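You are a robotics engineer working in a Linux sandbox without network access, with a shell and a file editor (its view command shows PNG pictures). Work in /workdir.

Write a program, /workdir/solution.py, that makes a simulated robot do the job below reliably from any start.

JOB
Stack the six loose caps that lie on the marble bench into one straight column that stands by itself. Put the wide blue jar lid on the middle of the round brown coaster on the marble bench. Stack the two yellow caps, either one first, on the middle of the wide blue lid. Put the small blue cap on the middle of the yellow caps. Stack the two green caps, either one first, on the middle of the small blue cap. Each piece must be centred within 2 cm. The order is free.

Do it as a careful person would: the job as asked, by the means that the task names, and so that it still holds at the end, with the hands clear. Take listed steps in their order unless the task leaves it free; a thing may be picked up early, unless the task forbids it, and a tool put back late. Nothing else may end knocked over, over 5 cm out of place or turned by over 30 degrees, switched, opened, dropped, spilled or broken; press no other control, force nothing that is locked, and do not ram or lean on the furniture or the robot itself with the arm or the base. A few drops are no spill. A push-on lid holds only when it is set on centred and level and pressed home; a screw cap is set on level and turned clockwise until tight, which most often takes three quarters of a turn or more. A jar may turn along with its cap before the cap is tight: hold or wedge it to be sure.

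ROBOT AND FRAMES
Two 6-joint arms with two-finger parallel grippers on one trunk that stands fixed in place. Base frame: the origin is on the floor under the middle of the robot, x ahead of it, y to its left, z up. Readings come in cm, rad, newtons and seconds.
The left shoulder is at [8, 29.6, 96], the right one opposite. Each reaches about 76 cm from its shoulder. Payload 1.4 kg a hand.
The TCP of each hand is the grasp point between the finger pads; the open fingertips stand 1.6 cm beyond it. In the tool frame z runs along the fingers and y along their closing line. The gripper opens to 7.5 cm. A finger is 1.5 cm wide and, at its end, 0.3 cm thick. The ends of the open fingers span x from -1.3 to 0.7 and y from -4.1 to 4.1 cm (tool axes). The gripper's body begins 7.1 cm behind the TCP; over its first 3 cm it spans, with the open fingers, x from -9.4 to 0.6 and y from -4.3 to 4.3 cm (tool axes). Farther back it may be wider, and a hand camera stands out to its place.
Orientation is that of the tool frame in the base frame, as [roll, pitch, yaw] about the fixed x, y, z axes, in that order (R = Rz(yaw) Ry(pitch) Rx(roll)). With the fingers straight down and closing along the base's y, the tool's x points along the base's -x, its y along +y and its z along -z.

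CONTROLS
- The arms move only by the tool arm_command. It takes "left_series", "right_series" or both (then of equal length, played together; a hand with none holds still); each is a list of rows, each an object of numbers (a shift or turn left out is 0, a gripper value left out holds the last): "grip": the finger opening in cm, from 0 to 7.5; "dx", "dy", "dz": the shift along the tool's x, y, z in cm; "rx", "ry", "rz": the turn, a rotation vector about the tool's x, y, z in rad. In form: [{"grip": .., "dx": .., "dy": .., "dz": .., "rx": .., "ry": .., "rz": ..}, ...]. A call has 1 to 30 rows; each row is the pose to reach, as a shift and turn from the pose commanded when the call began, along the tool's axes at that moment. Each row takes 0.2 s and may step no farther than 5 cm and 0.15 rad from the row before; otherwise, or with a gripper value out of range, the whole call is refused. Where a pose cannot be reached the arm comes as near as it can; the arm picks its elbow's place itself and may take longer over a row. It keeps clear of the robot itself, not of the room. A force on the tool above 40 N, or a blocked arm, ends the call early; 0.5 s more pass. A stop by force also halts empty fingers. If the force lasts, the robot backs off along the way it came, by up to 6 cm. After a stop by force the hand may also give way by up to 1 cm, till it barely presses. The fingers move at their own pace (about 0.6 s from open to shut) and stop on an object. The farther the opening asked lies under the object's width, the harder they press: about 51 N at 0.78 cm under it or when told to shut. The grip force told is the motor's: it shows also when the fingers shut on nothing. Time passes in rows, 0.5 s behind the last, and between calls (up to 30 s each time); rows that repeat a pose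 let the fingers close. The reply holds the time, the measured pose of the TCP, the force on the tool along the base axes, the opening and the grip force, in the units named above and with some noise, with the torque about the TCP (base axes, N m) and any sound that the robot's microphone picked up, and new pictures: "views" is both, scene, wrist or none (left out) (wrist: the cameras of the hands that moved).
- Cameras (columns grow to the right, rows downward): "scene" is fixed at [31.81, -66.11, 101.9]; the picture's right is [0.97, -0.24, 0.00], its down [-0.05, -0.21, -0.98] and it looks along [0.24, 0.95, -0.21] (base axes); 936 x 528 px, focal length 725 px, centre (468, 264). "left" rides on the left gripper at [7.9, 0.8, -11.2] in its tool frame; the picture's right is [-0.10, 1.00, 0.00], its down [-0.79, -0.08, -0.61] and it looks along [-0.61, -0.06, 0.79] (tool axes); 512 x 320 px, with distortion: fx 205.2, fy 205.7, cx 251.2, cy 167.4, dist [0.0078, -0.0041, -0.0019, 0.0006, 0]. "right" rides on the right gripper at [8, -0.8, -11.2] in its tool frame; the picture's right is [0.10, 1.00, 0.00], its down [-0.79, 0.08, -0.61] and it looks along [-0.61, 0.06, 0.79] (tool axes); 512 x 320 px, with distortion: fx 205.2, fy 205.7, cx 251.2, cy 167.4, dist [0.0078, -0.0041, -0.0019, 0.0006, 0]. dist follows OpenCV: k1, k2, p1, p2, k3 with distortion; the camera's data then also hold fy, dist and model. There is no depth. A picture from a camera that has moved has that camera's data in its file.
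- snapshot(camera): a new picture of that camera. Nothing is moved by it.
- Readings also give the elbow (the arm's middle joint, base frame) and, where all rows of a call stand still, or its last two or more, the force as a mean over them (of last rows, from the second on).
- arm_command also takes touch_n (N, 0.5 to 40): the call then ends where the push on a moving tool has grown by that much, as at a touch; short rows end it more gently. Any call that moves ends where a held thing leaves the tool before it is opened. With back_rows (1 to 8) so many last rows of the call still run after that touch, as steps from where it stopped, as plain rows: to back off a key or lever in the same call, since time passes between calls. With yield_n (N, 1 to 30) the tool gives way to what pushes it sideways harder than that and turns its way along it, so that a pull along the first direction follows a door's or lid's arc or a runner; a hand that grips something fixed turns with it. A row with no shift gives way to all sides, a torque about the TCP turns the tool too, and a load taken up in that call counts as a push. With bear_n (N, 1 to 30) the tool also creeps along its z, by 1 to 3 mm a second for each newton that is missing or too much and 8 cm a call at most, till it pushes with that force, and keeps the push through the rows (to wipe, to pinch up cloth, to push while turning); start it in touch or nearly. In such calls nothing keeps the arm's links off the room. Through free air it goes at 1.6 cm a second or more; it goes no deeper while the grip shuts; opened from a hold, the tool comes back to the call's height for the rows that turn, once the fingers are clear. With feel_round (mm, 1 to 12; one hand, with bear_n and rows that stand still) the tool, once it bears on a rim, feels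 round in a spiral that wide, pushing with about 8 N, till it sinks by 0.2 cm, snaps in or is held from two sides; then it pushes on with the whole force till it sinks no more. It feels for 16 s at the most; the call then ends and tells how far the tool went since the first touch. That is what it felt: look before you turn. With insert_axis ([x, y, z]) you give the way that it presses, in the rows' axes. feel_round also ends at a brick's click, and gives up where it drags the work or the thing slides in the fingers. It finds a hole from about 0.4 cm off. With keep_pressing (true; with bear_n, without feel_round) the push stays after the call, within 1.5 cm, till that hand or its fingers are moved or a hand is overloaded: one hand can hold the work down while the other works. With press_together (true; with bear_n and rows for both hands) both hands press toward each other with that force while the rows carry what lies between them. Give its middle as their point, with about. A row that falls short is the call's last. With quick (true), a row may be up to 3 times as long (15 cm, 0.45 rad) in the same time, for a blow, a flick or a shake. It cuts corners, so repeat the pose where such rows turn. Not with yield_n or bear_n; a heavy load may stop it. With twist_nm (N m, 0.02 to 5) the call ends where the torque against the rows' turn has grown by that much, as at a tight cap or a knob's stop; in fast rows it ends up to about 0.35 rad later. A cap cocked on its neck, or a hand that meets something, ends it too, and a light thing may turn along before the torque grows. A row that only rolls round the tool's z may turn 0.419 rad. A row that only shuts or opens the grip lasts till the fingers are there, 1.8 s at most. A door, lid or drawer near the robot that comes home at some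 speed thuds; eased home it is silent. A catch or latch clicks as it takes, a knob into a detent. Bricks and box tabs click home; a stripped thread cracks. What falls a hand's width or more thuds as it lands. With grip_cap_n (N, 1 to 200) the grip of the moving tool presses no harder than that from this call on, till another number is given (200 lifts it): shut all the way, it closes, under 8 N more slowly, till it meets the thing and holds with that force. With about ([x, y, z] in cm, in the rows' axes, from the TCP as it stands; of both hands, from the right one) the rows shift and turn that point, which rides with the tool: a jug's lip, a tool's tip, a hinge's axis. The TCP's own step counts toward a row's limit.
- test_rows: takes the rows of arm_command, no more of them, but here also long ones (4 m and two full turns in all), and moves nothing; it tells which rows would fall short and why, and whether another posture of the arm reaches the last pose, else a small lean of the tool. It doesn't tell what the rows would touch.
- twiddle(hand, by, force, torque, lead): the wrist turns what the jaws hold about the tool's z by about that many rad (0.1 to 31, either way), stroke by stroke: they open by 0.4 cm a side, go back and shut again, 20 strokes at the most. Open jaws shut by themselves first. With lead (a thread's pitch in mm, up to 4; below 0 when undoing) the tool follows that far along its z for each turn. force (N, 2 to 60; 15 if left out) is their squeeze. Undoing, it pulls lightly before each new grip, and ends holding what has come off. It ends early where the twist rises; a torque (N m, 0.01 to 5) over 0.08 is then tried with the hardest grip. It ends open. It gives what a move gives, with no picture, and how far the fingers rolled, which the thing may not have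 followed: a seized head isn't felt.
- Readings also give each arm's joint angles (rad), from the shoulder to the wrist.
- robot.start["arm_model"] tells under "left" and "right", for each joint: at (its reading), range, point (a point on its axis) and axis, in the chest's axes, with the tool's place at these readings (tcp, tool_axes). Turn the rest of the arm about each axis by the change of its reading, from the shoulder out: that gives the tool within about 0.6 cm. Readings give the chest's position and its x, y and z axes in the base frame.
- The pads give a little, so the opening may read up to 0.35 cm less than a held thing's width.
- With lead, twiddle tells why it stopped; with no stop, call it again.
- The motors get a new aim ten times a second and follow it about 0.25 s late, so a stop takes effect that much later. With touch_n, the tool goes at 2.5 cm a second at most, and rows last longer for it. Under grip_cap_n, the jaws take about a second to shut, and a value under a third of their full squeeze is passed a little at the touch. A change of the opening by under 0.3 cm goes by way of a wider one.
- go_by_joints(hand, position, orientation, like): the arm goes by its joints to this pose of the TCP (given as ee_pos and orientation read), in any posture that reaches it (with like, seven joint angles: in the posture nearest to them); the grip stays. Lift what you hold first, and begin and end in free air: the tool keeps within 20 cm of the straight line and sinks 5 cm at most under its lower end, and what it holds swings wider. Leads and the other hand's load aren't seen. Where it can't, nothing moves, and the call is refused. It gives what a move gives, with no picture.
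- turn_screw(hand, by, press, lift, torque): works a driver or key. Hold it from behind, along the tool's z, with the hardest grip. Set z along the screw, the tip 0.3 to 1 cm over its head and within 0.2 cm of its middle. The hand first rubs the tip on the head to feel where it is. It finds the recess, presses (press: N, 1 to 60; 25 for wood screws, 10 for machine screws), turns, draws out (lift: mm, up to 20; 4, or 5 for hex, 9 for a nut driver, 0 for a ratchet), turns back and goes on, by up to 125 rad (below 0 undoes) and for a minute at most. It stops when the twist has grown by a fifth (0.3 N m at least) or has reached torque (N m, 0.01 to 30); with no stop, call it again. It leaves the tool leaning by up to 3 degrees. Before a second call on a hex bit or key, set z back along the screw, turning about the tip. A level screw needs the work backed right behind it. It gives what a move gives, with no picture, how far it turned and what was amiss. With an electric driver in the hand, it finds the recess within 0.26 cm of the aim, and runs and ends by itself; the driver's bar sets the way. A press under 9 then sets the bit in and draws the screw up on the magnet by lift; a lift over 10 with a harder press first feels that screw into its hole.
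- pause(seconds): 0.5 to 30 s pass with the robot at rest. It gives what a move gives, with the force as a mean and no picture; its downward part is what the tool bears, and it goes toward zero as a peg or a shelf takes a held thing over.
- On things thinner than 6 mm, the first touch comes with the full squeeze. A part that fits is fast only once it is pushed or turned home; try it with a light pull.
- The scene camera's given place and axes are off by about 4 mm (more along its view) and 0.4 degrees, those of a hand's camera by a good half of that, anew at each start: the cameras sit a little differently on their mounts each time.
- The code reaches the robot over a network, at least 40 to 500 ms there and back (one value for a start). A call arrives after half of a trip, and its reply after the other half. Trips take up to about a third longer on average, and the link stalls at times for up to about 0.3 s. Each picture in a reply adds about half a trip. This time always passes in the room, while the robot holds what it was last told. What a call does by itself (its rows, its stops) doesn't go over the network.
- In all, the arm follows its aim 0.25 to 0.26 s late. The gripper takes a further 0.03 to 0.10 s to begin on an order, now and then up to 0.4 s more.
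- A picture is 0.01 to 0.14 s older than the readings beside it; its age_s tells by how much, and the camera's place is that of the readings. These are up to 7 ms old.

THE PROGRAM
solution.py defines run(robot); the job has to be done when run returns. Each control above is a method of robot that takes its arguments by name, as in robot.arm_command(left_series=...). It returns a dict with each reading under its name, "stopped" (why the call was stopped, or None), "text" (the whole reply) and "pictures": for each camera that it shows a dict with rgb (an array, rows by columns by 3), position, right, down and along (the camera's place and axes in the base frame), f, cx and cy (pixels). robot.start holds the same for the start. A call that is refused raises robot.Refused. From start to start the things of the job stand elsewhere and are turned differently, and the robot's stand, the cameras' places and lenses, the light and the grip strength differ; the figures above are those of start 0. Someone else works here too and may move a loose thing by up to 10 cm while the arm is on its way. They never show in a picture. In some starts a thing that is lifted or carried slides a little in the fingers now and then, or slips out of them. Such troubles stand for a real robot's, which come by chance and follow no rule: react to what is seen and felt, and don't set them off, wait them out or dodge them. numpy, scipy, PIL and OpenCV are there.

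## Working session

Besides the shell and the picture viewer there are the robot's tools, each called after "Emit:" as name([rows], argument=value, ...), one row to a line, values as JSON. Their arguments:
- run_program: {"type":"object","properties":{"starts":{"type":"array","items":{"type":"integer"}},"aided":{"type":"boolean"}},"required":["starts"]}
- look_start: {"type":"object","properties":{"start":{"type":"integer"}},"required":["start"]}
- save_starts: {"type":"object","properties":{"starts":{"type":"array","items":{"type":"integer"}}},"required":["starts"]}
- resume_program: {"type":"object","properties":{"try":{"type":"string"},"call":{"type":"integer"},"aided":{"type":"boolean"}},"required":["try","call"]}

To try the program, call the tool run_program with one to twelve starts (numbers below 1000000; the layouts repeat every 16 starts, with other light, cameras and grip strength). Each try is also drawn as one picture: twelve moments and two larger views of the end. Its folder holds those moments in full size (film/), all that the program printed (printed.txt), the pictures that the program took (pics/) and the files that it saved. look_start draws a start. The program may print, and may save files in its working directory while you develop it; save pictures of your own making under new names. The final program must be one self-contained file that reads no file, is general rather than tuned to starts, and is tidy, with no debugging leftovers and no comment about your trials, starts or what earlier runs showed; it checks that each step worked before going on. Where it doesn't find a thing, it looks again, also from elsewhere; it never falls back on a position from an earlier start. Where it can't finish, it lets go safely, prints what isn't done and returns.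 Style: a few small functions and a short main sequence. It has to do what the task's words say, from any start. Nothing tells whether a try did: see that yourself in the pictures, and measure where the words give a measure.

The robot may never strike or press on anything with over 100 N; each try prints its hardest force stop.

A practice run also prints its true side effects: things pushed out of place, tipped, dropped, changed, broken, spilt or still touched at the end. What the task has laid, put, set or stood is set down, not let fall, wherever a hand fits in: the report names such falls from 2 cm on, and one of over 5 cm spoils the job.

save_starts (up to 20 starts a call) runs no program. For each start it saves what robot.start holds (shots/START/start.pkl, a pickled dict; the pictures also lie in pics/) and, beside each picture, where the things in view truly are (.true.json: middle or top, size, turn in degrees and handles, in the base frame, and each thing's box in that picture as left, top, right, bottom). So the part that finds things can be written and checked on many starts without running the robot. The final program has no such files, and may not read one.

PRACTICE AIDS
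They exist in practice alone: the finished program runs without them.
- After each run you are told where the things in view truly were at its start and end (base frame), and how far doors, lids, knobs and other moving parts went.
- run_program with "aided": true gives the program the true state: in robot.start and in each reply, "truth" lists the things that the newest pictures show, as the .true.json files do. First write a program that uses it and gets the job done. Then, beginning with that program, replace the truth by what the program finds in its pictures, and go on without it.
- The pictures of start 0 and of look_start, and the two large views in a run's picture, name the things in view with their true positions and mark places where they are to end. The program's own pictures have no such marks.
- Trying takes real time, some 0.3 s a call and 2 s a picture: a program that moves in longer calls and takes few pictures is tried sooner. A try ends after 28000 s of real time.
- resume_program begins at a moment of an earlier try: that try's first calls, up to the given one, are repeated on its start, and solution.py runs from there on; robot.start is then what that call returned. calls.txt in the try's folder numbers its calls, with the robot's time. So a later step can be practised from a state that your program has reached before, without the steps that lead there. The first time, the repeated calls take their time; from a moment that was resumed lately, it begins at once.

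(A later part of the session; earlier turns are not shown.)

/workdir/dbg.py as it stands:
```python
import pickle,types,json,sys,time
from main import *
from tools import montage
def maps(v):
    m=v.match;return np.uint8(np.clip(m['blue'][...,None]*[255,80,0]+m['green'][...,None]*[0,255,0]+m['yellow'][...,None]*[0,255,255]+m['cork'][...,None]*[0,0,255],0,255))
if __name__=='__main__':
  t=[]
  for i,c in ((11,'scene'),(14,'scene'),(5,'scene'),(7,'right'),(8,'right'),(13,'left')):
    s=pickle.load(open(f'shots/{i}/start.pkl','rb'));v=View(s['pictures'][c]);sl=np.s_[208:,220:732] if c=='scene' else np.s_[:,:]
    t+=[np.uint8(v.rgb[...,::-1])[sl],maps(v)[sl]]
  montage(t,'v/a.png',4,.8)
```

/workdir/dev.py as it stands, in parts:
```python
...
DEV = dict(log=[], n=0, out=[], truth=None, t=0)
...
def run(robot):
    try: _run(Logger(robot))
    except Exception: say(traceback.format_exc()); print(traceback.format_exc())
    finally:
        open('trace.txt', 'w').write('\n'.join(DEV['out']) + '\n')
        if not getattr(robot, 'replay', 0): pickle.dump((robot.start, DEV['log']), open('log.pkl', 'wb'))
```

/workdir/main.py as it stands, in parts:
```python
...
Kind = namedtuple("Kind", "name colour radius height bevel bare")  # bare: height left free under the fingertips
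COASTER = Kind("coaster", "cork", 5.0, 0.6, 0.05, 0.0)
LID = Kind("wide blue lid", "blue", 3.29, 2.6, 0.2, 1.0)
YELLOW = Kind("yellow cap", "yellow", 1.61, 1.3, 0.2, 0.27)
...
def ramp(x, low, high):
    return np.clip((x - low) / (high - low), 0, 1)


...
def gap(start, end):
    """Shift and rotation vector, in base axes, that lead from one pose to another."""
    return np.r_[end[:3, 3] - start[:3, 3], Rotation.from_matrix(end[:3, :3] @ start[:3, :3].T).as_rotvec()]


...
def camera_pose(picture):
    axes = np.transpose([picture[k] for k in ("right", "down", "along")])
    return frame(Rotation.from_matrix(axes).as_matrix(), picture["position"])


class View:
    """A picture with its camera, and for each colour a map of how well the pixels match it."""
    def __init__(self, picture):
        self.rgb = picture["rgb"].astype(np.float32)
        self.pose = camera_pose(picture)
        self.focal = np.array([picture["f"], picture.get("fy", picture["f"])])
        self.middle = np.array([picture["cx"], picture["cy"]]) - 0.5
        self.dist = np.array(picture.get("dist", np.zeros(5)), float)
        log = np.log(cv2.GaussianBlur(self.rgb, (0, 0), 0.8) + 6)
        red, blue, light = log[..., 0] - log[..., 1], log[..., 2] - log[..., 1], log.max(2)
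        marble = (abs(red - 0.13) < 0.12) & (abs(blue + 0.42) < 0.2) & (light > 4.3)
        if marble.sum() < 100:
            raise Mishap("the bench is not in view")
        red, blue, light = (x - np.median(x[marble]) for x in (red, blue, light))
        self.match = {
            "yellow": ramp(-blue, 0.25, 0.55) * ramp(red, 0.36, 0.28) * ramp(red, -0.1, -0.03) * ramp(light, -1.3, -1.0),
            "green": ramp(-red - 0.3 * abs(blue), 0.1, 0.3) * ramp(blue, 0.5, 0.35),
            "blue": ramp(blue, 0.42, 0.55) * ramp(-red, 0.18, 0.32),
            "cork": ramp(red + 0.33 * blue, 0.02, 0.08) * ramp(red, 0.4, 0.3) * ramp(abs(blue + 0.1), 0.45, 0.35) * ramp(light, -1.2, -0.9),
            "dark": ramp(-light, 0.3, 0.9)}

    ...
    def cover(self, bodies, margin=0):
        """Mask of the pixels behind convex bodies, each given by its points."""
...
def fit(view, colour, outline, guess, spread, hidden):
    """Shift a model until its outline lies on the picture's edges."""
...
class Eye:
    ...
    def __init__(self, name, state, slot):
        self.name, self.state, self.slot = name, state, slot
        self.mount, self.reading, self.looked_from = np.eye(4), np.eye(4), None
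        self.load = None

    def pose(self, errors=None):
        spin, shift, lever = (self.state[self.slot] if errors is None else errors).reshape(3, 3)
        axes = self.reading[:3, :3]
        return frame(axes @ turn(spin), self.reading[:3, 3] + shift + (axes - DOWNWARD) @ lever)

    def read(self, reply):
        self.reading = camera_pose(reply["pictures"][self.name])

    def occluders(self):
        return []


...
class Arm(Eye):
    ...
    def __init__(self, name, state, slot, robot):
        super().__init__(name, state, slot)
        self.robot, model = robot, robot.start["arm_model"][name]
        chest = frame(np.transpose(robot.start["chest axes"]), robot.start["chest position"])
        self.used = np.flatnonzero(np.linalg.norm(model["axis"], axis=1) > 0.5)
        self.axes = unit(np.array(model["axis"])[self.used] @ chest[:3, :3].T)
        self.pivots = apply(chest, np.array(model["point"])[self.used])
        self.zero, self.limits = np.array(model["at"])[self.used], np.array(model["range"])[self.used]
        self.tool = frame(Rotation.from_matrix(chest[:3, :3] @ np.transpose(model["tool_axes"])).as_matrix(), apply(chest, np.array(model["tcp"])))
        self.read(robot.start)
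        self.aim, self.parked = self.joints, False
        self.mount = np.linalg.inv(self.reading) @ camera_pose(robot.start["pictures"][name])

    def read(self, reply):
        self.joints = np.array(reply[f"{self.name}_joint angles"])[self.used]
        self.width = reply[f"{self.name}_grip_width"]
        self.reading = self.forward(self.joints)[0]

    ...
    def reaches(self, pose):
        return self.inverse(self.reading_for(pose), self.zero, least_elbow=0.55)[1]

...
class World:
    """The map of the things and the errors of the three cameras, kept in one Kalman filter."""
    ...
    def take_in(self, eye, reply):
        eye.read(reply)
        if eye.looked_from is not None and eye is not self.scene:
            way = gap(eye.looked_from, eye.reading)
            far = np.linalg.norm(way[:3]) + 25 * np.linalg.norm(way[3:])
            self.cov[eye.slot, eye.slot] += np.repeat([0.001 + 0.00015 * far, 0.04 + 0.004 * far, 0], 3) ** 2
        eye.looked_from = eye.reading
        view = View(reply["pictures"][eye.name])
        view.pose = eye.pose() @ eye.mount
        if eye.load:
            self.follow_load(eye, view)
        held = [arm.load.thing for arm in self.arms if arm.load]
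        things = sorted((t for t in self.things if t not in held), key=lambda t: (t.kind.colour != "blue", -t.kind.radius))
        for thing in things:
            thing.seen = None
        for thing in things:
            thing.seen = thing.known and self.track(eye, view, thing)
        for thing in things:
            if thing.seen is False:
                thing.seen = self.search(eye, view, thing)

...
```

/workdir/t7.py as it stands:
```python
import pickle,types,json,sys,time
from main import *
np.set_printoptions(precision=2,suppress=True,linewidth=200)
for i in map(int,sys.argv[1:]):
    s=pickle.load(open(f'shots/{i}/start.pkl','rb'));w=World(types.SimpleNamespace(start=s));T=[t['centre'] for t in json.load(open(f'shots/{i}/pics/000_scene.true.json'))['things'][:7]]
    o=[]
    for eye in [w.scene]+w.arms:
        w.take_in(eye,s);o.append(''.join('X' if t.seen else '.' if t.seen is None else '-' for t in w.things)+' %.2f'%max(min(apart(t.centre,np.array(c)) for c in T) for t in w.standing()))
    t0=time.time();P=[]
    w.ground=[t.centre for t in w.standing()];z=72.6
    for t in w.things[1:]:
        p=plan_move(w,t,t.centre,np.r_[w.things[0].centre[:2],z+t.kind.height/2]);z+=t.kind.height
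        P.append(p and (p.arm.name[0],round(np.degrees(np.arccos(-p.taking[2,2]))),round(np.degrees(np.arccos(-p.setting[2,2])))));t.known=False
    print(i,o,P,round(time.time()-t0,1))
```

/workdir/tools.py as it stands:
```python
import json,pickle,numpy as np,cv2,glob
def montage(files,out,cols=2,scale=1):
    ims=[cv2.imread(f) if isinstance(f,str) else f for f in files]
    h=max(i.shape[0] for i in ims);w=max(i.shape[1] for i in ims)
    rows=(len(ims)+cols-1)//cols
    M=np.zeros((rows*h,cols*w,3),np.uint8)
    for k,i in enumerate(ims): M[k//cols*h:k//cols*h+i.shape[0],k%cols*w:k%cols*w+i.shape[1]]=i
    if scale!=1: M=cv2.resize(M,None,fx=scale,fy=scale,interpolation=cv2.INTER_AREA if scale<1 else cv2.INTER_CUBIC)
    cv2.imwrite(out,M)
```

```bash
cd /workdir && python3 - <<'E'
s=open('main.py').read()
s=s.replace('''"blue": ramp(blue, 0.42, 0.55) * ramp(-red, 0.18, 0.32),''','''"blue": ramp(blue, 0.35, 0.55) * ramp(-red - light, -0.1, 0.1),''')
s=s.replace('LID = Kind("wide blue lid", "blue", 3.29, 2.6, 0.2, 1.0)','LID = Kind("wide blue lid", "blue", 3.29, 2.6, 0.2, 1.3)')
s=s.replace('least_elbow=0.55)[1]','least_elbow=0.48)[1]')
open('main.py','w').write(s)
E
python3 t7.py $(seq 0 15); python3 dbg.py
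```

```text
0 ['XXXXXXX 0.93', '.XXXXXX 0.57', '.X.XXXX 0.54'] [('l', 55, 58), ('l', 52, 55), ('l', 52, 55), None, ('l', 52, 55), ('l', 52, 58)] 0.6
1 ['XXXXXXX 1.19', 'XX-XX.X 0.67', '.X..XXX 0.49'] [('l', 49, 49), ('l', 49, 49), ('l', 49, 49), None, ('l', 49, 49), ('l', 49, 49)] 0.5
2 ['XXXXXXX 0.53', 'XX.XXXX 0.42', '.XXXXXX 0.15'] [('l', 40, 40), ('l', 40, 40), ('l', 40, 40), ('l', 43, 43), ('l', 40, 40), ('l', 40, 40)] 0.4
3 ['XXXXXXX 0.70', 'XXXXX.. 0.47', 'XXXXXXX 0.50'] [('r', 31, 31), ('l', 37, 37), ('r', 31, 31), ('r', 31, 31), ('r', 34, 34), ('r', 34, 34)] 0.2
4 ['XXXXXXX 0.46', '.X.XXXX 0.68', '.X.XXXX 0.81'] [('l', 43, 43), ('l', 43, 43), ('l', 43, 43), ('l', 49, 49), ('l', 43, 43), ('l', 43, 43)] 0.4
5 ['XXX-XXX 0.60', 'XX.XXXX 0.52', 'XX-XXXX 0.35'] [('r', 40, 40), ('l', 49, 49), ('r', 43, 43), ('r', 43, 43), ('r', 43, 43), ('r', 43, 43)] 0.4
6 ['XXXXXXX 0.51', '.XXXXXX 0.32', 'XXX.XXX 0.33'] [('r', 49, 49), ('r', 49, 49), ('l', 52, 55), ('r', 49, 49), ('r', 49, 49), ('r', 52, 52)] 0.5
7 ['XXXXXXX 1.11', 'XX-XX.. 0.58', 'XXXXXXX 0.64'] [('r', 43, 43), ('r', 43, 43), ('r', 46, 46), ('r', 46, 46), ('r', 46, 46), ('r', 46, 46)] 0.4
8 ['XXXXXXX 0.51', 'XXXXXXX 0.27', 'XXXXXXX 0.26'] [('l', 22, 22), ('l', 22, 22), ('r', 22, 22), ('r', 22, 22), ('r', 22, 22), ('r', 22, 22)] 0.1
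9 ['XXXXXXX 0.88', '.XXXXXX 0.38', '.XXXXXX 0.50'] [('l', 31, 31), ('l', 34, 34), ('r', 34, 34), ('r', 34, 34), ('l', 34, 34), ('l', 34, 34)] 0.2
10 ['XXXXXXX 0.59', 'XXXXXXX 0.46', 'XXXXXXX 0.44'] [('r', 28, 28), ('l', 40, 40), ('r', 28, 28), ('r', 28, 28), ('r', 31, 31), ('r', 31, 31)] 0.2
11 ['XXXXXXX 0.52', 'XXXXXXX 0.50', 'XXXXXXX 0.42'] [('r', 22, 22), ('l', 25, 25), ('r', 22, 22), ('r', 22, 22), ('r', 22, 22), ('r', 22, 22)] 0.1
12 ['XXXXXXX 0.43', 'XX-X... 0.60', '.X-XX.X 0.11'] [('l', 52, 52), ('l', 52, 52), ('l', 52, 52), ('l', 52, 52), ('l', 52, 55), ('l', 52, 55)] 0.5
13 ['XXXXXXX 0.46', '.XX..XX 0.36', 'XX..XXX 0.43'] [('l', 31, 31), ('l', 31, 31), ('l', 31, 31), ('r', 37, 37), ('l', 34, 34), ('l', 34, 34)] 0.2
14 ['-XXXXXX 1.19', 'XX.XXXX 0.30', 'XX..XXX 0.41'] [('r', 46, 46), None, ('r', 49, 49), ('r', 49, 49), ('r', 49, 49), ('r', 49, 49)] 0.5
15 ['XXXXXXX 1.02', 'XX.XXXX 0.20', 'XXXXXXX 0.23'] [('l', 22, 22), ('l', 22, 22), ('r', 22, 22), ('r', 22, 22), ('r', 22, 22), ('r', 22, 22)] 0.1
```

View /workdir/v/a.png

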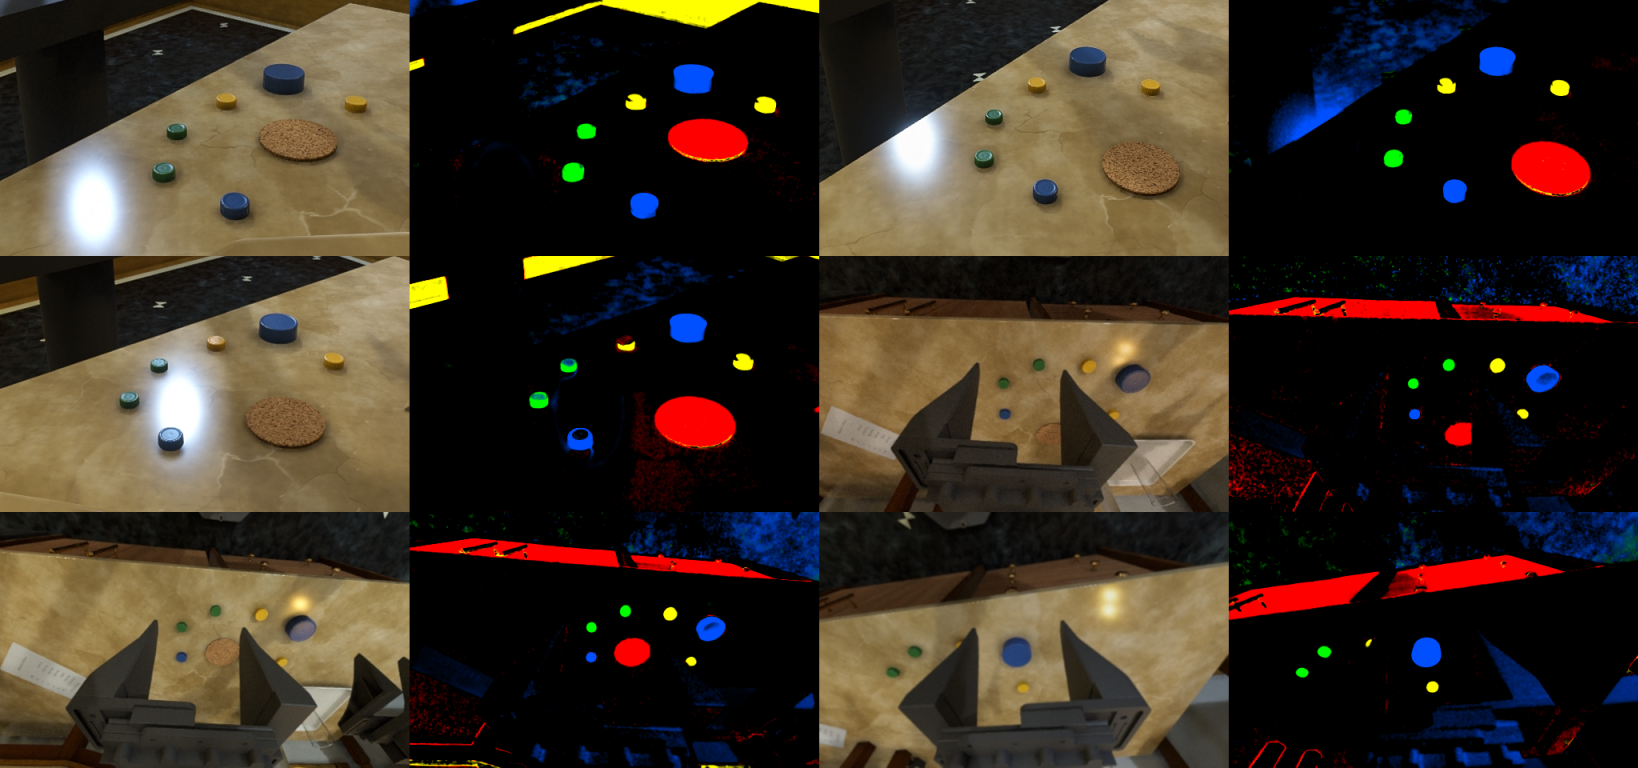

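```bash
cd /workdir && cat main.py dev.py > solution.py
```

```text
(no output)
```

Emit:
run_program(starts=[8], aided=true)

```text
start 8: the program ran to its end; ended at 18 s after 8 calls; force stops 0; side effects: none; picture: runs/004_start8/film.png
truly, at the start (base frame, cm): lid middle [43.0, 15.0, 73.3], turned -90.0 degrees; coaster middle [52.8, -3.3, 72.3], turned 15.0 degrees; lid middle [55.0, 15.0, 72.6], turned -90.0 degrees; lid middle [40.0, 4.0, 72.6], turned -90.0 degrees; lid middle [55.0, -15.0, 72.6], turned -90.0 degrees; lid middle [40.0, -7.0, 72.5], turned -90.0 degrees; lid middle [45.0, -15.0, 72.5], turned -90.0 degrees; drinking glass middle [78.6, 33.1, 79.0], turned -90.0 degrees; steel flask middle [82.6, 12.5, 86.6], turned -87.0 degrees
truly, at the end (base frame, cm): lid middle [43.0, 15.0, 73.3], turned -90.0 degrees; coaster middle [52.8, -3.3, 72.3], turned 15.0 degrees; lid middle [55.0, 15.0, 72.6], turned -90.0 degrees; lid middle [40.0, 4.0, 72.6], turned -90.0 degrees; lid middle [55.0, -15.0, 72.6], turned -90.0 degrees; lid middle [40.0, -7.0, 72.5], turned -90.0 degrees; lid middle [45.0, -15.0, 72.5], turned -90.0 degrees
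Traceback (most recent call last):
  File "solution.py", line 847, in run
    try: _run(Logger(robot))
         ~~~~^^^^^^^^^^^^^^^
  File "solution.py", line 787, in run
    calibrate(world, arm)
    ~~~~~~~~~^^^^^^^^^^^^
  File "solution.py", line 822, in g
    try: r = f(*a, **k)
             ~^^^^^^^^^
  File "solution.py", line 661, in calibrate
    outline = partial(fingertips, reply[f"{arm.name}_grip_width"])
                                  ~~~~~^^^^^^^^^^^^^^^^^^^^^^^^^^
KeyError: 'left_grip_width'
```

```bash
cd /workdir && cat runs/004_start8/trace.txt | head -20; cat runs/004_start8/calls.txt | cut -c1-200; python3 - <<'E'
import pickle
s,log=pickle.load(open('runs/004_start8/log.pkl','rb'))
for n,k,r in log:
    print(n,[x for x in r.keys()])
    if n in('snapshot','go_by_joints'): print(r['text'][:900])
    if n=='snapshot': print({k:v for k,v in list(r['pictures'].values())[0].items() if k!='rgb'})
E
```

```text
  look#0 scene CLYYBGG at   
Traceback (most recent call last):
  File "solution.py", line 847, in run
    try: _run(Logger(robot))
         ~~~~^^^^^^^^^^^^^^^
  File "solution.py", line 787, in run
    calibrate(world, arm)
    ~~~~~~~~~^^^^^^^^^^^^
  File "solution.py", line 822, in g
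    try: r = f(*a, **k)
             ~^^^^^^^^^
  File "solution.py", line 661, in calibrate
    outline = partial(fingertips, reply[f"{arm.name}_grip_width"])
                                  ~~~~~^^^^^^^^^^^^^^^^^^^^^^^^^^
KeyError: 'left_grip_width'

1 3.9 s arm_command
2 4.7 s go_by_joints
3 8.9 s arm_command
4 9.8 s go_by_joints
5 14.6 s arm_command
6 14.8 s snapshot
7 17.3 s arm_command
8 17.4 s snapshotTraceback (most recent call last):
  File "<stdin>", line 2, in <module>
FileNotFoundError: [Errno 2] No such file or directory: 'runs/004_start8/log.pkl'
```

```bash
cd /workdir && ls runs/004_start8 runs/004_start8/pics; cat runs/004_start8/pics/*left.json | head -80; python3 - <<'E'
import pickle,glob
for f in glob.glob('runs/00[23]*/log.pkl')[:1]:
    L=pickle.load(open(f,'rb'))
    print(type(L),len(L))
E
```

```text
runs/004_start8:
calls.txt
film
film.png
pics
printed.txt
solution.py
trace.txt

runs/004_start8/pics:
000_left.json
000_left.png
000_right.json
000_right.png
000_scene.json
000_scene.png
008_left.json
008_left.png
010_left.json
010_left.png
{"position": [30.9, 19.11, 101.43], "right": [0.0996, 0.9951, 0.0046], "down": [0.7825, -0.0812, 0.6172], "along": [0.6145, -0.0579, -0.7868], "f": 205.2, "cx": 251.2, "cy": 167.4, "fy": 205.7, "dist": [0.0078, -0.0041, -0.0019, 0.0006, 0], "model": "radial", "age_s": 0.036}{"position": [28.27, 14.4, 99.14], "right": [0.6646, 0.7466, 0.0298], "down": [0.4144, -0.4015, 0.8168], "along": [0.6217, -0.5305, -0.5762], "f": 205.2, "cx": 251.2, "cy": 167.4, "fy": 205.7, "dist": [0.0078, -0.0041, -0.0019, 0.0006, 0], "model": "radial", "age_s": 0.03}{"position": [26.12, 15.88, 88.93], "right": [0.6612, 0.7473, 0.0655], "down": [0.0806, -0.1576, 0.9842], "along": [0.7458, -0.6455, -0.1644], "f": 205.2, "cx": 251.2, "cy":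 167.4, "fy": 205.7, "dist": [0.0078, -0.0041, -0.0019, 0.0006, 0], "model": "radial", "age_s": 0.038}<class 'list'> 61
```

```bash
cd /workdir && cat > t8.py <<'E'
import pickle,glob,types
from main import *
np.set_printoptions(precision=3,suppress=True,linewidth=200)
L=pickle.load(open('runs/002_start0/log.pkl','rb'))
print([type(x) for x in L[0]] if isinstance(L[0],(tuple,list)) else L[0].keys())
for x in L[:6]:
    print([ (y if isinstance(y,str) else list(y.keys())[:4] if isinstance(y,dict) else type(y)) for y in x] if isinstance(x,(tuple,list)) else list(x.keys()))
E
python3 t8.py
```

```text
dict_keys(['h', 'cp', 'cR', 'r', 'tag'])
['h', 'cp', 'cR', 'r', 'tag']
['h', 'cp', 'cR', 'r', 'tag']
['h', 'cp', 'cR', 'r', 'tag']
['h', 'cp', 'cR', 'r', 'tag']
['h', 'cp', 'cR', 'r', 'tag']
['h', 'cp', 'cR', 'r', 'tag']
```

```bash
cd /workdir && cat > t8.py <<'E'
import pickle,glob,types
from main import *
np.set_printoptions(precision=3,suppress=True,linewidth=200)
for f in ['runs/002_start0/log.pkl','runs/003_start14/log.pkl']:
  L=pickle.load(open(f,'rb'))
  n=int(f.split('start')[1].split('/')[0])
  s=pickle.load(open(f'shots/{n}/start.pkl','rb'));w=World(types.SimpleNamespace(start=s))
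  for x in L:
    r=x['r']
    for a in w.arms:
        if a.name in r.get('pictures',{}):
            a.read(r); g=gap(a.reading@a.mount,camera_pose(r['pictures'][a.name]))
            print(x['tag'],a.name,g[:3]*10,np.degrees(g[3:]))
E
python3 t8.py | head -40
```

```text
 left [-0.235  0.217  0.123] [0.067 0.061 0.062]
 left [-0.318  0.275 -0.243] [0.028 0.109 0.109]
 left [ 0.457  0.561 -0.275] [ 0.003 -0.046  0.103]
 left [-0.268  0.18  -0.151] [-0.02   0.024  0.03 ]
 left [ 0.36   0.208 -0.202] [-0.019 -0.036  0.055]
 left [ 0.036  0.124 -0.731] [-0.043  0.074  0.078]
 left [ 0.502 -0.115 -0.055] [-0.025 -0.039  0.057]
 left [ 0.12   0.514 -0.493] [0.025 0.11  0.147]
 left [0.454 0.17  0.094] [-0.082 -0.03   0.081]
 left [-0.016  0.163 -0.004] [-0.031  0.017  0.096]
 left [-0.015  0.421 -0.271] [0.092 0.068 0.063]
 right [ 0.542 -0.165  0.23 ] [-0.108  0.02   0.033]
 right [ 0.061  0.26  -0.486] [-0.134  0.126 -0.027]
 right [ 0.423 -0.223 -0.363] [-0.122  0.085 -0.071]
 right [ 0.317 -0.56   0.038] [-0.117  0.049 -0.084]
 right [ 0.083  0.435 -0.179] [-0.12   0.152 -0.02 ]
 right [0.724 0.233 0.272] [-0.016  0.025 -0.057]
 right [ 0.911 -0.461  0.588] [-0.089 -0.069 -0.066]
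 right [ 0.243 -0.11  -0.208] [-0.152  0.051 -0.01 ]
 right [ 0.297 -0.431  0.301] [-0.075  0.024 -0.128]
 right [0.384 0.092 0.235] [-0.033  0.05  -0.073]
 right [ 0.436 -0.294 -0.159] [-0.138  0.122 -0.035]Traceback (most recent call last):
  File "/workdir/t8.py", line 13, in <module>
    print(x['tag'],a.name,g[:3]*10,np.degrees(g[3:]))
          ~^^^^^^^
KeyError: 'tag'
```

```bash
cd /workdir && python3 - <<'E'
s=open('main.py').read()
s=s.replace('''        self.mount, self.reading, self.looked_from = np.eye(4), np.eye(4), None
        self.load = None
''','''        self.mount = self.given_mount = self.reading = np.eye(4)
        self.looked_from = self.load = None
''')
s=s.replace('''    def read(self, reply):
        self.reading = camera_pose(reply["pictures"][self.name])

    def occluders(self):
        return []
''','''    def view(self, reply):
        view = View(reply["pictures"][self.name])
        self.reading = view.pose @ np.linalg.inv(self.given_mount)
        view.pose = self.pose() @ self.mount
        return view

    def occluders(self):
        return []
''')
s=s.replace('''        self.mount = np.linalg.inv(self.reading) @ camera_pose(robot.start["pictures"][name])
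''','''        self.mount = self.given_mount = np.linalg.inv(self.reading) @ camera_pose(robot.start["pictures"][name])
''')
s=s.replace('''        eye.read(reply)
        if eye.looked_from''','''        view = eye.view(reply)
        if eye.looked_from''')
s=s.replace('''        view = View(reply["pictures"][eye.name])
        view.pose = eye.pose() @ eye.mount
        if eye.load:''','''        if eye.load:''')
s=s.replace('''outline = partial(fingertips, reply[f"{arm.name}_grip_width"])
        fits.append(fit(view, "dark", outline, np.zeros(3), 1.0, view.cover([])))''','''fits.append(fit(view, "dark", partial(fingertips, arm.width), np.zeros(3), 1.0, view.cover([])))''')
open('main.py','w').write(s)
d=open('dev.py').read()
d=d.replace("if not getattr(robot, 'replay', 0): pickle","if 'replay' not in vars(robot): pickle") if False else d.replace("if not getattr(robot, 'replay', 0): pickle","if not DEV.get('replay'): pickle")
open('dev.py','w').write(d)
E
cat main.py dev.py > solution.py
```

```text
(no output)
```

Emit:
run_program(starts=[8], aided=true)

```text
start 8: the program ran to its end; ended at 420 s after 276 calls; force stops 0; side effects: none; picture: runs/005_start8/film.png
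truly, at the start (base frame, cm): lid middle [43.0, 15.0, 73.3], turned -90.0 degrees; coaster middle [52.8, -3.3, 72.3], turned 15.0 degrees; lid middle [55.0, 15.0, 72.6], turned -90.0 degrees; lid middle [40.0, 4.0, 72.6], turned -90.0 degrees; lid middle [55.0, -15.0, 72.6], turned -90.0 degrees; lid middle [40.0, -7.0, 72.5], turned -90.0 degrees; lid middle [45.0, -15.0, 72.5], turned -90.0 degrees; drinking glass middle [78.6, 33.1, 79.0], turned -90.0 degrees; steel flask middle [82.6, 12.5, 86.6], turned -87.0 degrees
truly, at the end (base frame, cm): lid middle [52.9, -3.2, 73.9], turned -105.0 degrees; coaster middle [52.9, -3.3, 72.3], turned 15.0 degrees; lid middle [52.8, -3.2, 77.1], turned -112.0 degrees; lid middle [52.8, -3.1, 75.8], turned -87.0 degrees; lid middle [52.6, -3.2, 78.4], turned -77.0 degrees; lid middle [40.0, -7.0, 72.5], turned -90.0 degrees; lid middle [45.0, -15.0, 72.5], turned -90.0 degrees
truly, parts that move: top chest drawer slides from 0 (shut) to 343 (open) mm: 0 at the start, 0 to 0 on the way, 0 at the end; middle chest drawer slides from 0 (shut) to 343 (open) mm: 0 at the start, 0 to 0 on the way, 0 at the end
the yellow cap is not where it was; looking again
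the small blue cap is not where it was; looking again
the small blue cap is not where it was; looking again
the small blue cap is not where it was; looking again
the small blue cap is not where it was; looking again
the small blue cap is not where it was; looking again
the small blue cap is not where it was; looking again
Not done.
```

```bash
cd /workdir && cut -c1-190 runs/005_start8/trace.txt | head -170
```

```text
  look#0 scene CLYYBGG at   
  look#8 left CLYYBG. at [36.47  8.   90.72]  
  look#8 left C.YYBGG at [36.01  8.16 85.99]  
CAL left [-0.89  2.2   1.2 ] [-0.08  0.25  0.41  0.59 -0.37 -0.67] mount [  7.92   0.87 -11.07] C[52.44 -2.99 72.3 ] L[42.57 15.37 73.3 ] Y[54.52 15.47 72.65] Y[39.58  4.25 72.65] B[ 54.64 -
  look#14 right CLYYBGG at [36.09 -8.48 91.03]  
  look#14 right CLYYBGG at [35.76 -8.29 86.36]  
CAL right [-1.33  0.67  0.7 ] [-0.17  0.12  0.29  0.15  0.35 -0.47] mount [  7.92  -0.69 -11.17] C[52.46 -2.91 72.3 ] L[42.56 15.52 73.3 ] Y[54.57 15.56 72.65] Y[39.58  4.37 72.65] B[ 54.69 
PICK #14 t=None wide blue lid [42.56 15.52 73.3 ] left tilt 22
    grip#18 7.5 -> 7.5
  look#19 left CLYYBGG at [42.47 15.76 78.8 ]  
  look#20 scene CLYYBGG at   
    mv#21 miss [ 3.31 -0.32  2.4 ] mm
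    mv#22 miss [-2.06  0.28 -0.62] mm
  look#23 left CLYYBGG at [42.42 15.52 77.04]  
    mv#24 miss [ 4.88 -1.78  4.45] mm
    mv#25 miss [ 0.37 -0.49  0.39] mm
  look#26 left .LYY.GG at [42.24 15.73 74.89]  
    grip#27 0.0 -> 6.48
  look#29 left CL.YBGG at [42.24 15.76 77.36] load [ 0.21 -0.01  1.69] pitch -22 w 6.48 est-true [-0.27  0.5  -0.08] tilt 0
SET #29 [52.56 -2.85 73.9 ] tilt 22
  look#32 left CL..B.G at [52.62 -2.63 79.36] load [ 0.21 -0.02  1.7 ] pitch -22 w 6.48 est-true [-0.03  0.41  0.01] tilt 0
  look#33 scene CLYYBGG at   
    mv#34 miss [ 5.74 -2.26 10.06] mm
    mv#35 miss [-3.84  1.38 -4.62] mm
  look#36 left CL..B.G at [52.54 -2.86 77.45] load [ 0.22 -0.03  1.68] pitch -22 w 6.48 est-true [-0.11  0.46  0.02] tilt 0
    mv#37 miss [ 3.61 -2.29  6.78] mm
    mv#38 miss [-1.06  0.11 -3.43] mm
  look#39 left CL....G at [52.35 -2.65 77.27] load [ 0.23 -0.02  1.67] pitch -22 w 6.48 est-true [-0.12  0.49 -0.06] tilt 0
    mv#40 miss [ 1.19 -1.31  1.29] mm
  look#41 left CL....G at [52.17 -2.52 75.87] load [ 0.25 -0.02  1.65] pitch -22 w 6.48 est-true [-0.13  0.45 -0.06] tilt 1
    mv#42 miss [-2.04  1.3  -0.52] mm
    grip#43 7.5 -> 7.5
  map C[52.67 -2.84 72.3 ] L[52.88 -2.98 73.9 ] Y[54.83 15.65 72.65] Y[39.72  4.5  72.65] B[ 54.89 -14.71  72.65] G[39.75 -6.65 72.55] G[ 44.79 -14.75  72.55]
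  look#46 left CL..BGG at [49.27 -0.45 79.07]  
  look#47 scene CLYYBGG at   
PICK #47 t=None yellow cap [39.73  4.53 72.65] left tilt 22
    grip#49 5.6 -> 5.59
  look#50 left CLYYBG. at [39.41  4.82 79.08]  
  look#51 scene CLYYBGG at   
    mv#52 miss [ 1.54 -0.61  1.85] mm
  look#53 left CLYYBG. at [39.29  4.81 75.62]  
    mv#54 miss [ 1.08 -0.85  0.35] mm
  look#55 left CLYY.G. at [39.26  4.8  73.9 ]  
    grip#56 0.0 -> 3.06
  look#58 left CLYY.GG at [39.2   4.82 76.12] load [ 0.1  -0.04  1.55] pitch -21 w 3.06 est-true [-0.06  0.3  -0.16] tilt 1
SET #58 [52.83 -2.9  75.86] tilt 22
  look#61 left CL.YB.G at [52.58 -2.96 80.38] load [ 0.1  -0.05  1.58] pitch -21 w 3.06 est-true [ 0.05  0.32 -0.12] tilt 0
  look#62 scene CLYYBGG at   
    mv#63 miss [ 3.32 -1.78  9.32] mm
    mv#64 miss [-4.78  1.46 -7.36] mm
  look#65 left CL.YB.G at [52.84 -2.68 79.41] load [ 0.12 -0.05  1.56] pitch -21 w 3.06 est-true [ 0.03  0.39 -0.07] tilt 1
    mv#66 miss [ 4.39 -1.26  5.82] mm
    mv#67 miss [-0.8   1.28  0.16] mm
  look#68 left CL.YB.G at [52.58 -2.56 78.71] load [ 0.15 -0.05  1.51] pitch -21 w 3.06 est-true [ 0.    0.35 -0.15] tilt 0
    mv#69 miss [2.92 0.39 3.21] mm
    mv#70 miss [-0.18 -1.25  1.02] mm
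  look#71 left CL.YB.G at [52.43 -2.5  77.66] load [ 0.14 -0.05  1.52] pitch -21 w 3.06 est-true [-0.05  0.31 -0.2 ] tilt 1
    mv#72 miss [2.19 0.04 1.67] mm
    grip#73 5.6 -> 5.66
  map C[52.62 -2.77 72.3 ] L[52.78 -2.88 73.9 ] Y[54.73 15.73 72.64] Y[52.55 -2.88 75.85] B[ 54.9  -14.63  72.65] G[39.67 -6.63 72.55] G[ 44.77 -14.71  72.55]
  look#76 left CL.Y.GG at [48.89 -0.54 80.85]  
  look#77 scene CLYYBGG at   
PICK #77 t=None wide blue lid [53.16 -2.66 73.9 ] left tilt 22
    grip#79 7.5 -> 7.46
  look#80 left CL.YB.G at [52.73 -2.66 80.33]  
  look#81 scene CLYYBGG at   
    mv#82 miss [ 0.95 -1.72  4.35] mm
    mv#83 miss [ 3.93 -2.13  9.73] mm
  look#84 left CL.Y..G at [52.54 -2.17 76.52]  
    mv#85 miss [-0.27  1.73 -0.76] mm
  look#86 left CL.YB.G at [53.06 -2.55 77.77]  
    mv#87 miss [ 2.42 -0.11  3.59] mm
    mv#88 miss [-2.48  0.68 -6.45] mm
  look#89 left CL.Y..G at [53.05 -2.5  76.06]  
    mv#90 miss [-0.34  2.3  -0.3 ] mm
    mv#91 miss [ 5.33 -4.97  8.21] mm
  look#92 left CL.Y..G at [52.29 -1.98 74.64]  
    mv#93 miss [-2.95  3.13 -5.17] mm
    mv#94 miss [ 0.29 -0.53 -2.84] mm
  look#95 left CL.Y..G at [52.95 -2.44 75.92]  
    mv#96 miss [ 3.26 -1.01  5.05] mm
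    mv#97 miss [-0.05 -0.66  1.08] mm
  look#98 left CL.Y..G at [52.89 -2.41 75.42]  
    grip#99 0.0 -> 6.48
  look#101 left CL..B.G at [53.04 -2.36 78.52] load [ 0.4  -0.02  1.69] pitch -22 w 6.48 est-true [-0.35  0.38  0.  ] tilt 0
SET #101 [52.46 -2.96 73.91] tilt 22
  look#104 left CL..B.G at [52.19 -2.55 81.06] load [ 0.4  -0.01  1.66] pitch -22 w 6.48 est-true [-0.33  0.32  0.07] tilt 1
  look#105 scene CLYyBGG at   
    mv#106 miss [ 2.58 -2.21  7.95] mm
    mv#107 miss [ 2.69 -2.7   5.78] mm
  look#108 left CL...GG at [52.04 -2.55 76.48] load [ 0.42 -0.02  1.65] pitch -22 w 6.48 est-true [-0.31  0.32 -0.01] tilt 1
    mv#109 miss [-1.3   2.4  -0.08] mm
    mv#110 miss [-0.85 -1.54 -2.23] mm
  look#111 left CL....G at [52.35 -2.83 77.28] load [ 0.43 -0.01  1.64] pitch -22 w 6.48 est-true [-0.38  0.33 -0.  ] tilt 0
    mv#112 miss [ 0.93 -0.68  4.42] mm
    mv#113 miss [-2.56 -1.3  -2.82] mm
  look#114 left CL....G at [52.5  -2.9  76.26] load [ 0.43 -0.02  1.65] pitch -22 w 6.48 est-true [-0.32  0.35 -0.03] tilt 0
    mv#115 miss [ 0.46 -0.28  0.91] mm
    grip#116 7.5 -> 7.48
  map C[52.46 -2.96 72.31] L[52.42 -2.93 73.91] Y[54.54 15.57 72.64] Y[52.89 -2.25 75.86] B[ 54.77 -14.83  72.65] G[39.49 -6.81 72.55] G[ 44.61 -14.91  72.55]
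  look#119 left CL.YBGG at [48.85 -0.39 79.61]  
  look#120 scene CLYYBGG at   
PICK #120 t=None yellow cap [52.2  -2.54 75.89] left tilt 22
    grip#123 5.6 -> 5.59
  look#124 left CL.YB.G at [52.04 -2.58 81.42]  
  look#125 scene CLYYBGG at   
    mv#126 miss [ 1.8  -3.29  8.37] mm
    mv#127 miss [ 0.51  0.86 -2.33] mm
  look#128 left CL.YB.G at [51.9  -2.35 79.19]  
    mv#129 miss [ 1.58 -1.93  1.71] mm
  look#130 left CL.Y.GG at [51.8  -2.24 77.11]  
    mv#131 miss [-0.51 -0.84  0.81] mm
  look#132 left CL.YBGG at [51.96 -2.37 77.11]  
    grip#133 0.0 -> 3.06
  look#135 left CL.YB.G at [51.83 -2.25 79.36] load [ 0.21 -0.04  1.5 ] pitch -22 w 3.06 est-true [-0.3   0.21 -0.11] tilt 1
SET #135 [52.47 -2.91 75.84] tilt 22
  look#137 left CL.YB.G at [52.34 -2.71 80.7 ] load [ 0.17 -0.04  1.55] pitch -22 w 3.06 est-true [-0.24  0.11 -0.2 ] tilt 0
  look#138 scene CLYYBGG at   
    mv#139 miss [ 2.61 -0.82  5.93] mm
    mv#140 miss [-1.36  0.8  -5.46] mm
  look#141 left CL.YB.G at [52.3  -2.69 79.43] load [ 0.36 -0.03  1.83] pitch -22 w 3.06 est-true [-0.32  0.27 -0.1 ] tilt 1
    mv#142 miss [3.66 0.76 5.78] mm
    mv#143 miss [-0.4  -1.11  0.7 ] mm
  look#144 left CL.YB.G at [52.21 -2.57 77.95] load [ 0.36 -0.03  1.82] pitch -22 w 3.06 est-true [-0.33  0.31 -0.08] tilt 0
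    mv#145 miss [-0.33  1.64  0.7 ] mm
    grip#146 5.6 -> 5.66
  map C[52.44 -2.95 72.31] L[52.5  -2.92 73.88] Y[54.51 15.59 72.64] Y[52.55 -3.09 75.83] B[ 54.75 -14.83  72.65] G[39.43 -6.78 72.55] G[ 44.57 -14.9   72.55]
  look#149 left CL.Y.GG at [48.7  -0.41 80.71]  
  look#150 scene CLYYBGG at   
PICK #150 t=None yellow cap [54.47 15.56 72.64] left tilt 22
    grip#152 5.6 -> 5.66
  look#153 left CLYYB.. at [53.99 15.68 80.32]  
  look#154 scene CLYYBGG at   
    mv#155 miss [ 0.81  1.08 -0.4 ] mm
  look#156 left CLYY... at [54.19 15.69 75.77]  
    mv#157 miss [1.65 1.04 0.39] mm
  look#158 left CLYY... at [54.12 15.73 73.87]  
    grip#159 0.0 -> 3.07
  look#161 left CLYY... at [54.13 15.89 76.15] load [-0.09 -0.05  1.62] pitch -21 w 3.07 est-true [-0.23  0.55 -0.12] tilt 0
SET #161 [52.53 -2.92 77.18] tilt 22
  look#164 left CLYYB.G at [52.05 -2.61 81.64] load [ 0.04 -0.04  1.61] pitch -21 w 3.06 est-true [-0.2   0.22 -0.06] tilt 1
  look#165 scene CLYYBGG at   
    mv#166 miss [ 2.48 -2.24  6.69] mm
    mv#167 miss [-0.19  0.11  2.6 ] mm
  look#168 left CLYYB.G at [52.01 -2.56 79.79] load [ 0.06 -0.04  1.57] pitch -21 w 3.06 est-true [-0.28  0.2  -0.09] tilt 1
    mv#169 miss [-4.24  1.49 -4.29] mm
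    mv#170 miss [1.   1.81 6.71] mm
  look#171 left CLYYB.G at [52.08 -2.71 78.46] load [ 0.01 -0.07  1.62] pitch -21 w 3.06 est-true [-0.28  0.19 -0.15] tilt 0
    mv#172 miss [ 4.11 -3.67  5.37] mm
    mv#173 miss [-1.44  1.65 -3.66] mm
  look#174 left CLYYB.G at [52.25 -2.76 79.52] load [ 0.03 -0.05  1.59] pitch -21 w 3.06 est-true [-0.2   0.17 -0.06] tilt 1
    mv#175 miss [ 0.33 -1.    1.64] mm
  look#176 left CLYYB.G at [52.05 -2.55 79.05] load [ 0.08 -0.05  1.54] pitch -21 w 3.06 est-true [-0.26  0.22 -0.01] tilt 0
    mv#177 miss [-0.17 -0.18  0.73] mm
    grip#178 5.6 -> 5.66
  map C[52.45 -3.   72.3 ] L[52.55 -2.96 73.87] Y[52.55 -2.87 77.17] Y[52.53 -2.82 75.87] B[ 54.76 -14.89  72.65] G[39.42 -6.84 72.55] G[ 44.58 -14.97  72.55]
  look#181 left CLYY.GG at [48.84 -0.15 82.42]  
  look#182 scene CLYYBGG at   
PICK #182 t=None small blue cap [ 54.78 -14.9   72.65] right tilt 22
    grip#186 5.6 -> 5.59
  look#187 right CLYYB.. at [ 54.87 -15.26  81.38]  
  look#188 scene CLyyBGG at   
    mv#189 miss [ 0.65 -1.07  0.28] mm
  look#190 right CLYYB.. at [ 54.4  -14.95  75.56]  
    mv#191 miss [ 1.45  0.59 -0.1 ] mm
  look#192 right CLYYB.. at [ 54.26 -14.98  73.93]  
    mv#193 miss [-0.96  1.06  0.78] mm
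  look#194 right CLYYB.. at [ 54.51 -14.95  73.92]  
    grip#195 0.0 -> 3.07
  look#197 right CLYYB.. at [ 54.59 -14.99  76.6 ] load [0.09 0.03 1.53] pitch -22 w 3.07 est-true [-0.05  0.08 -0.14] tilt 0
```

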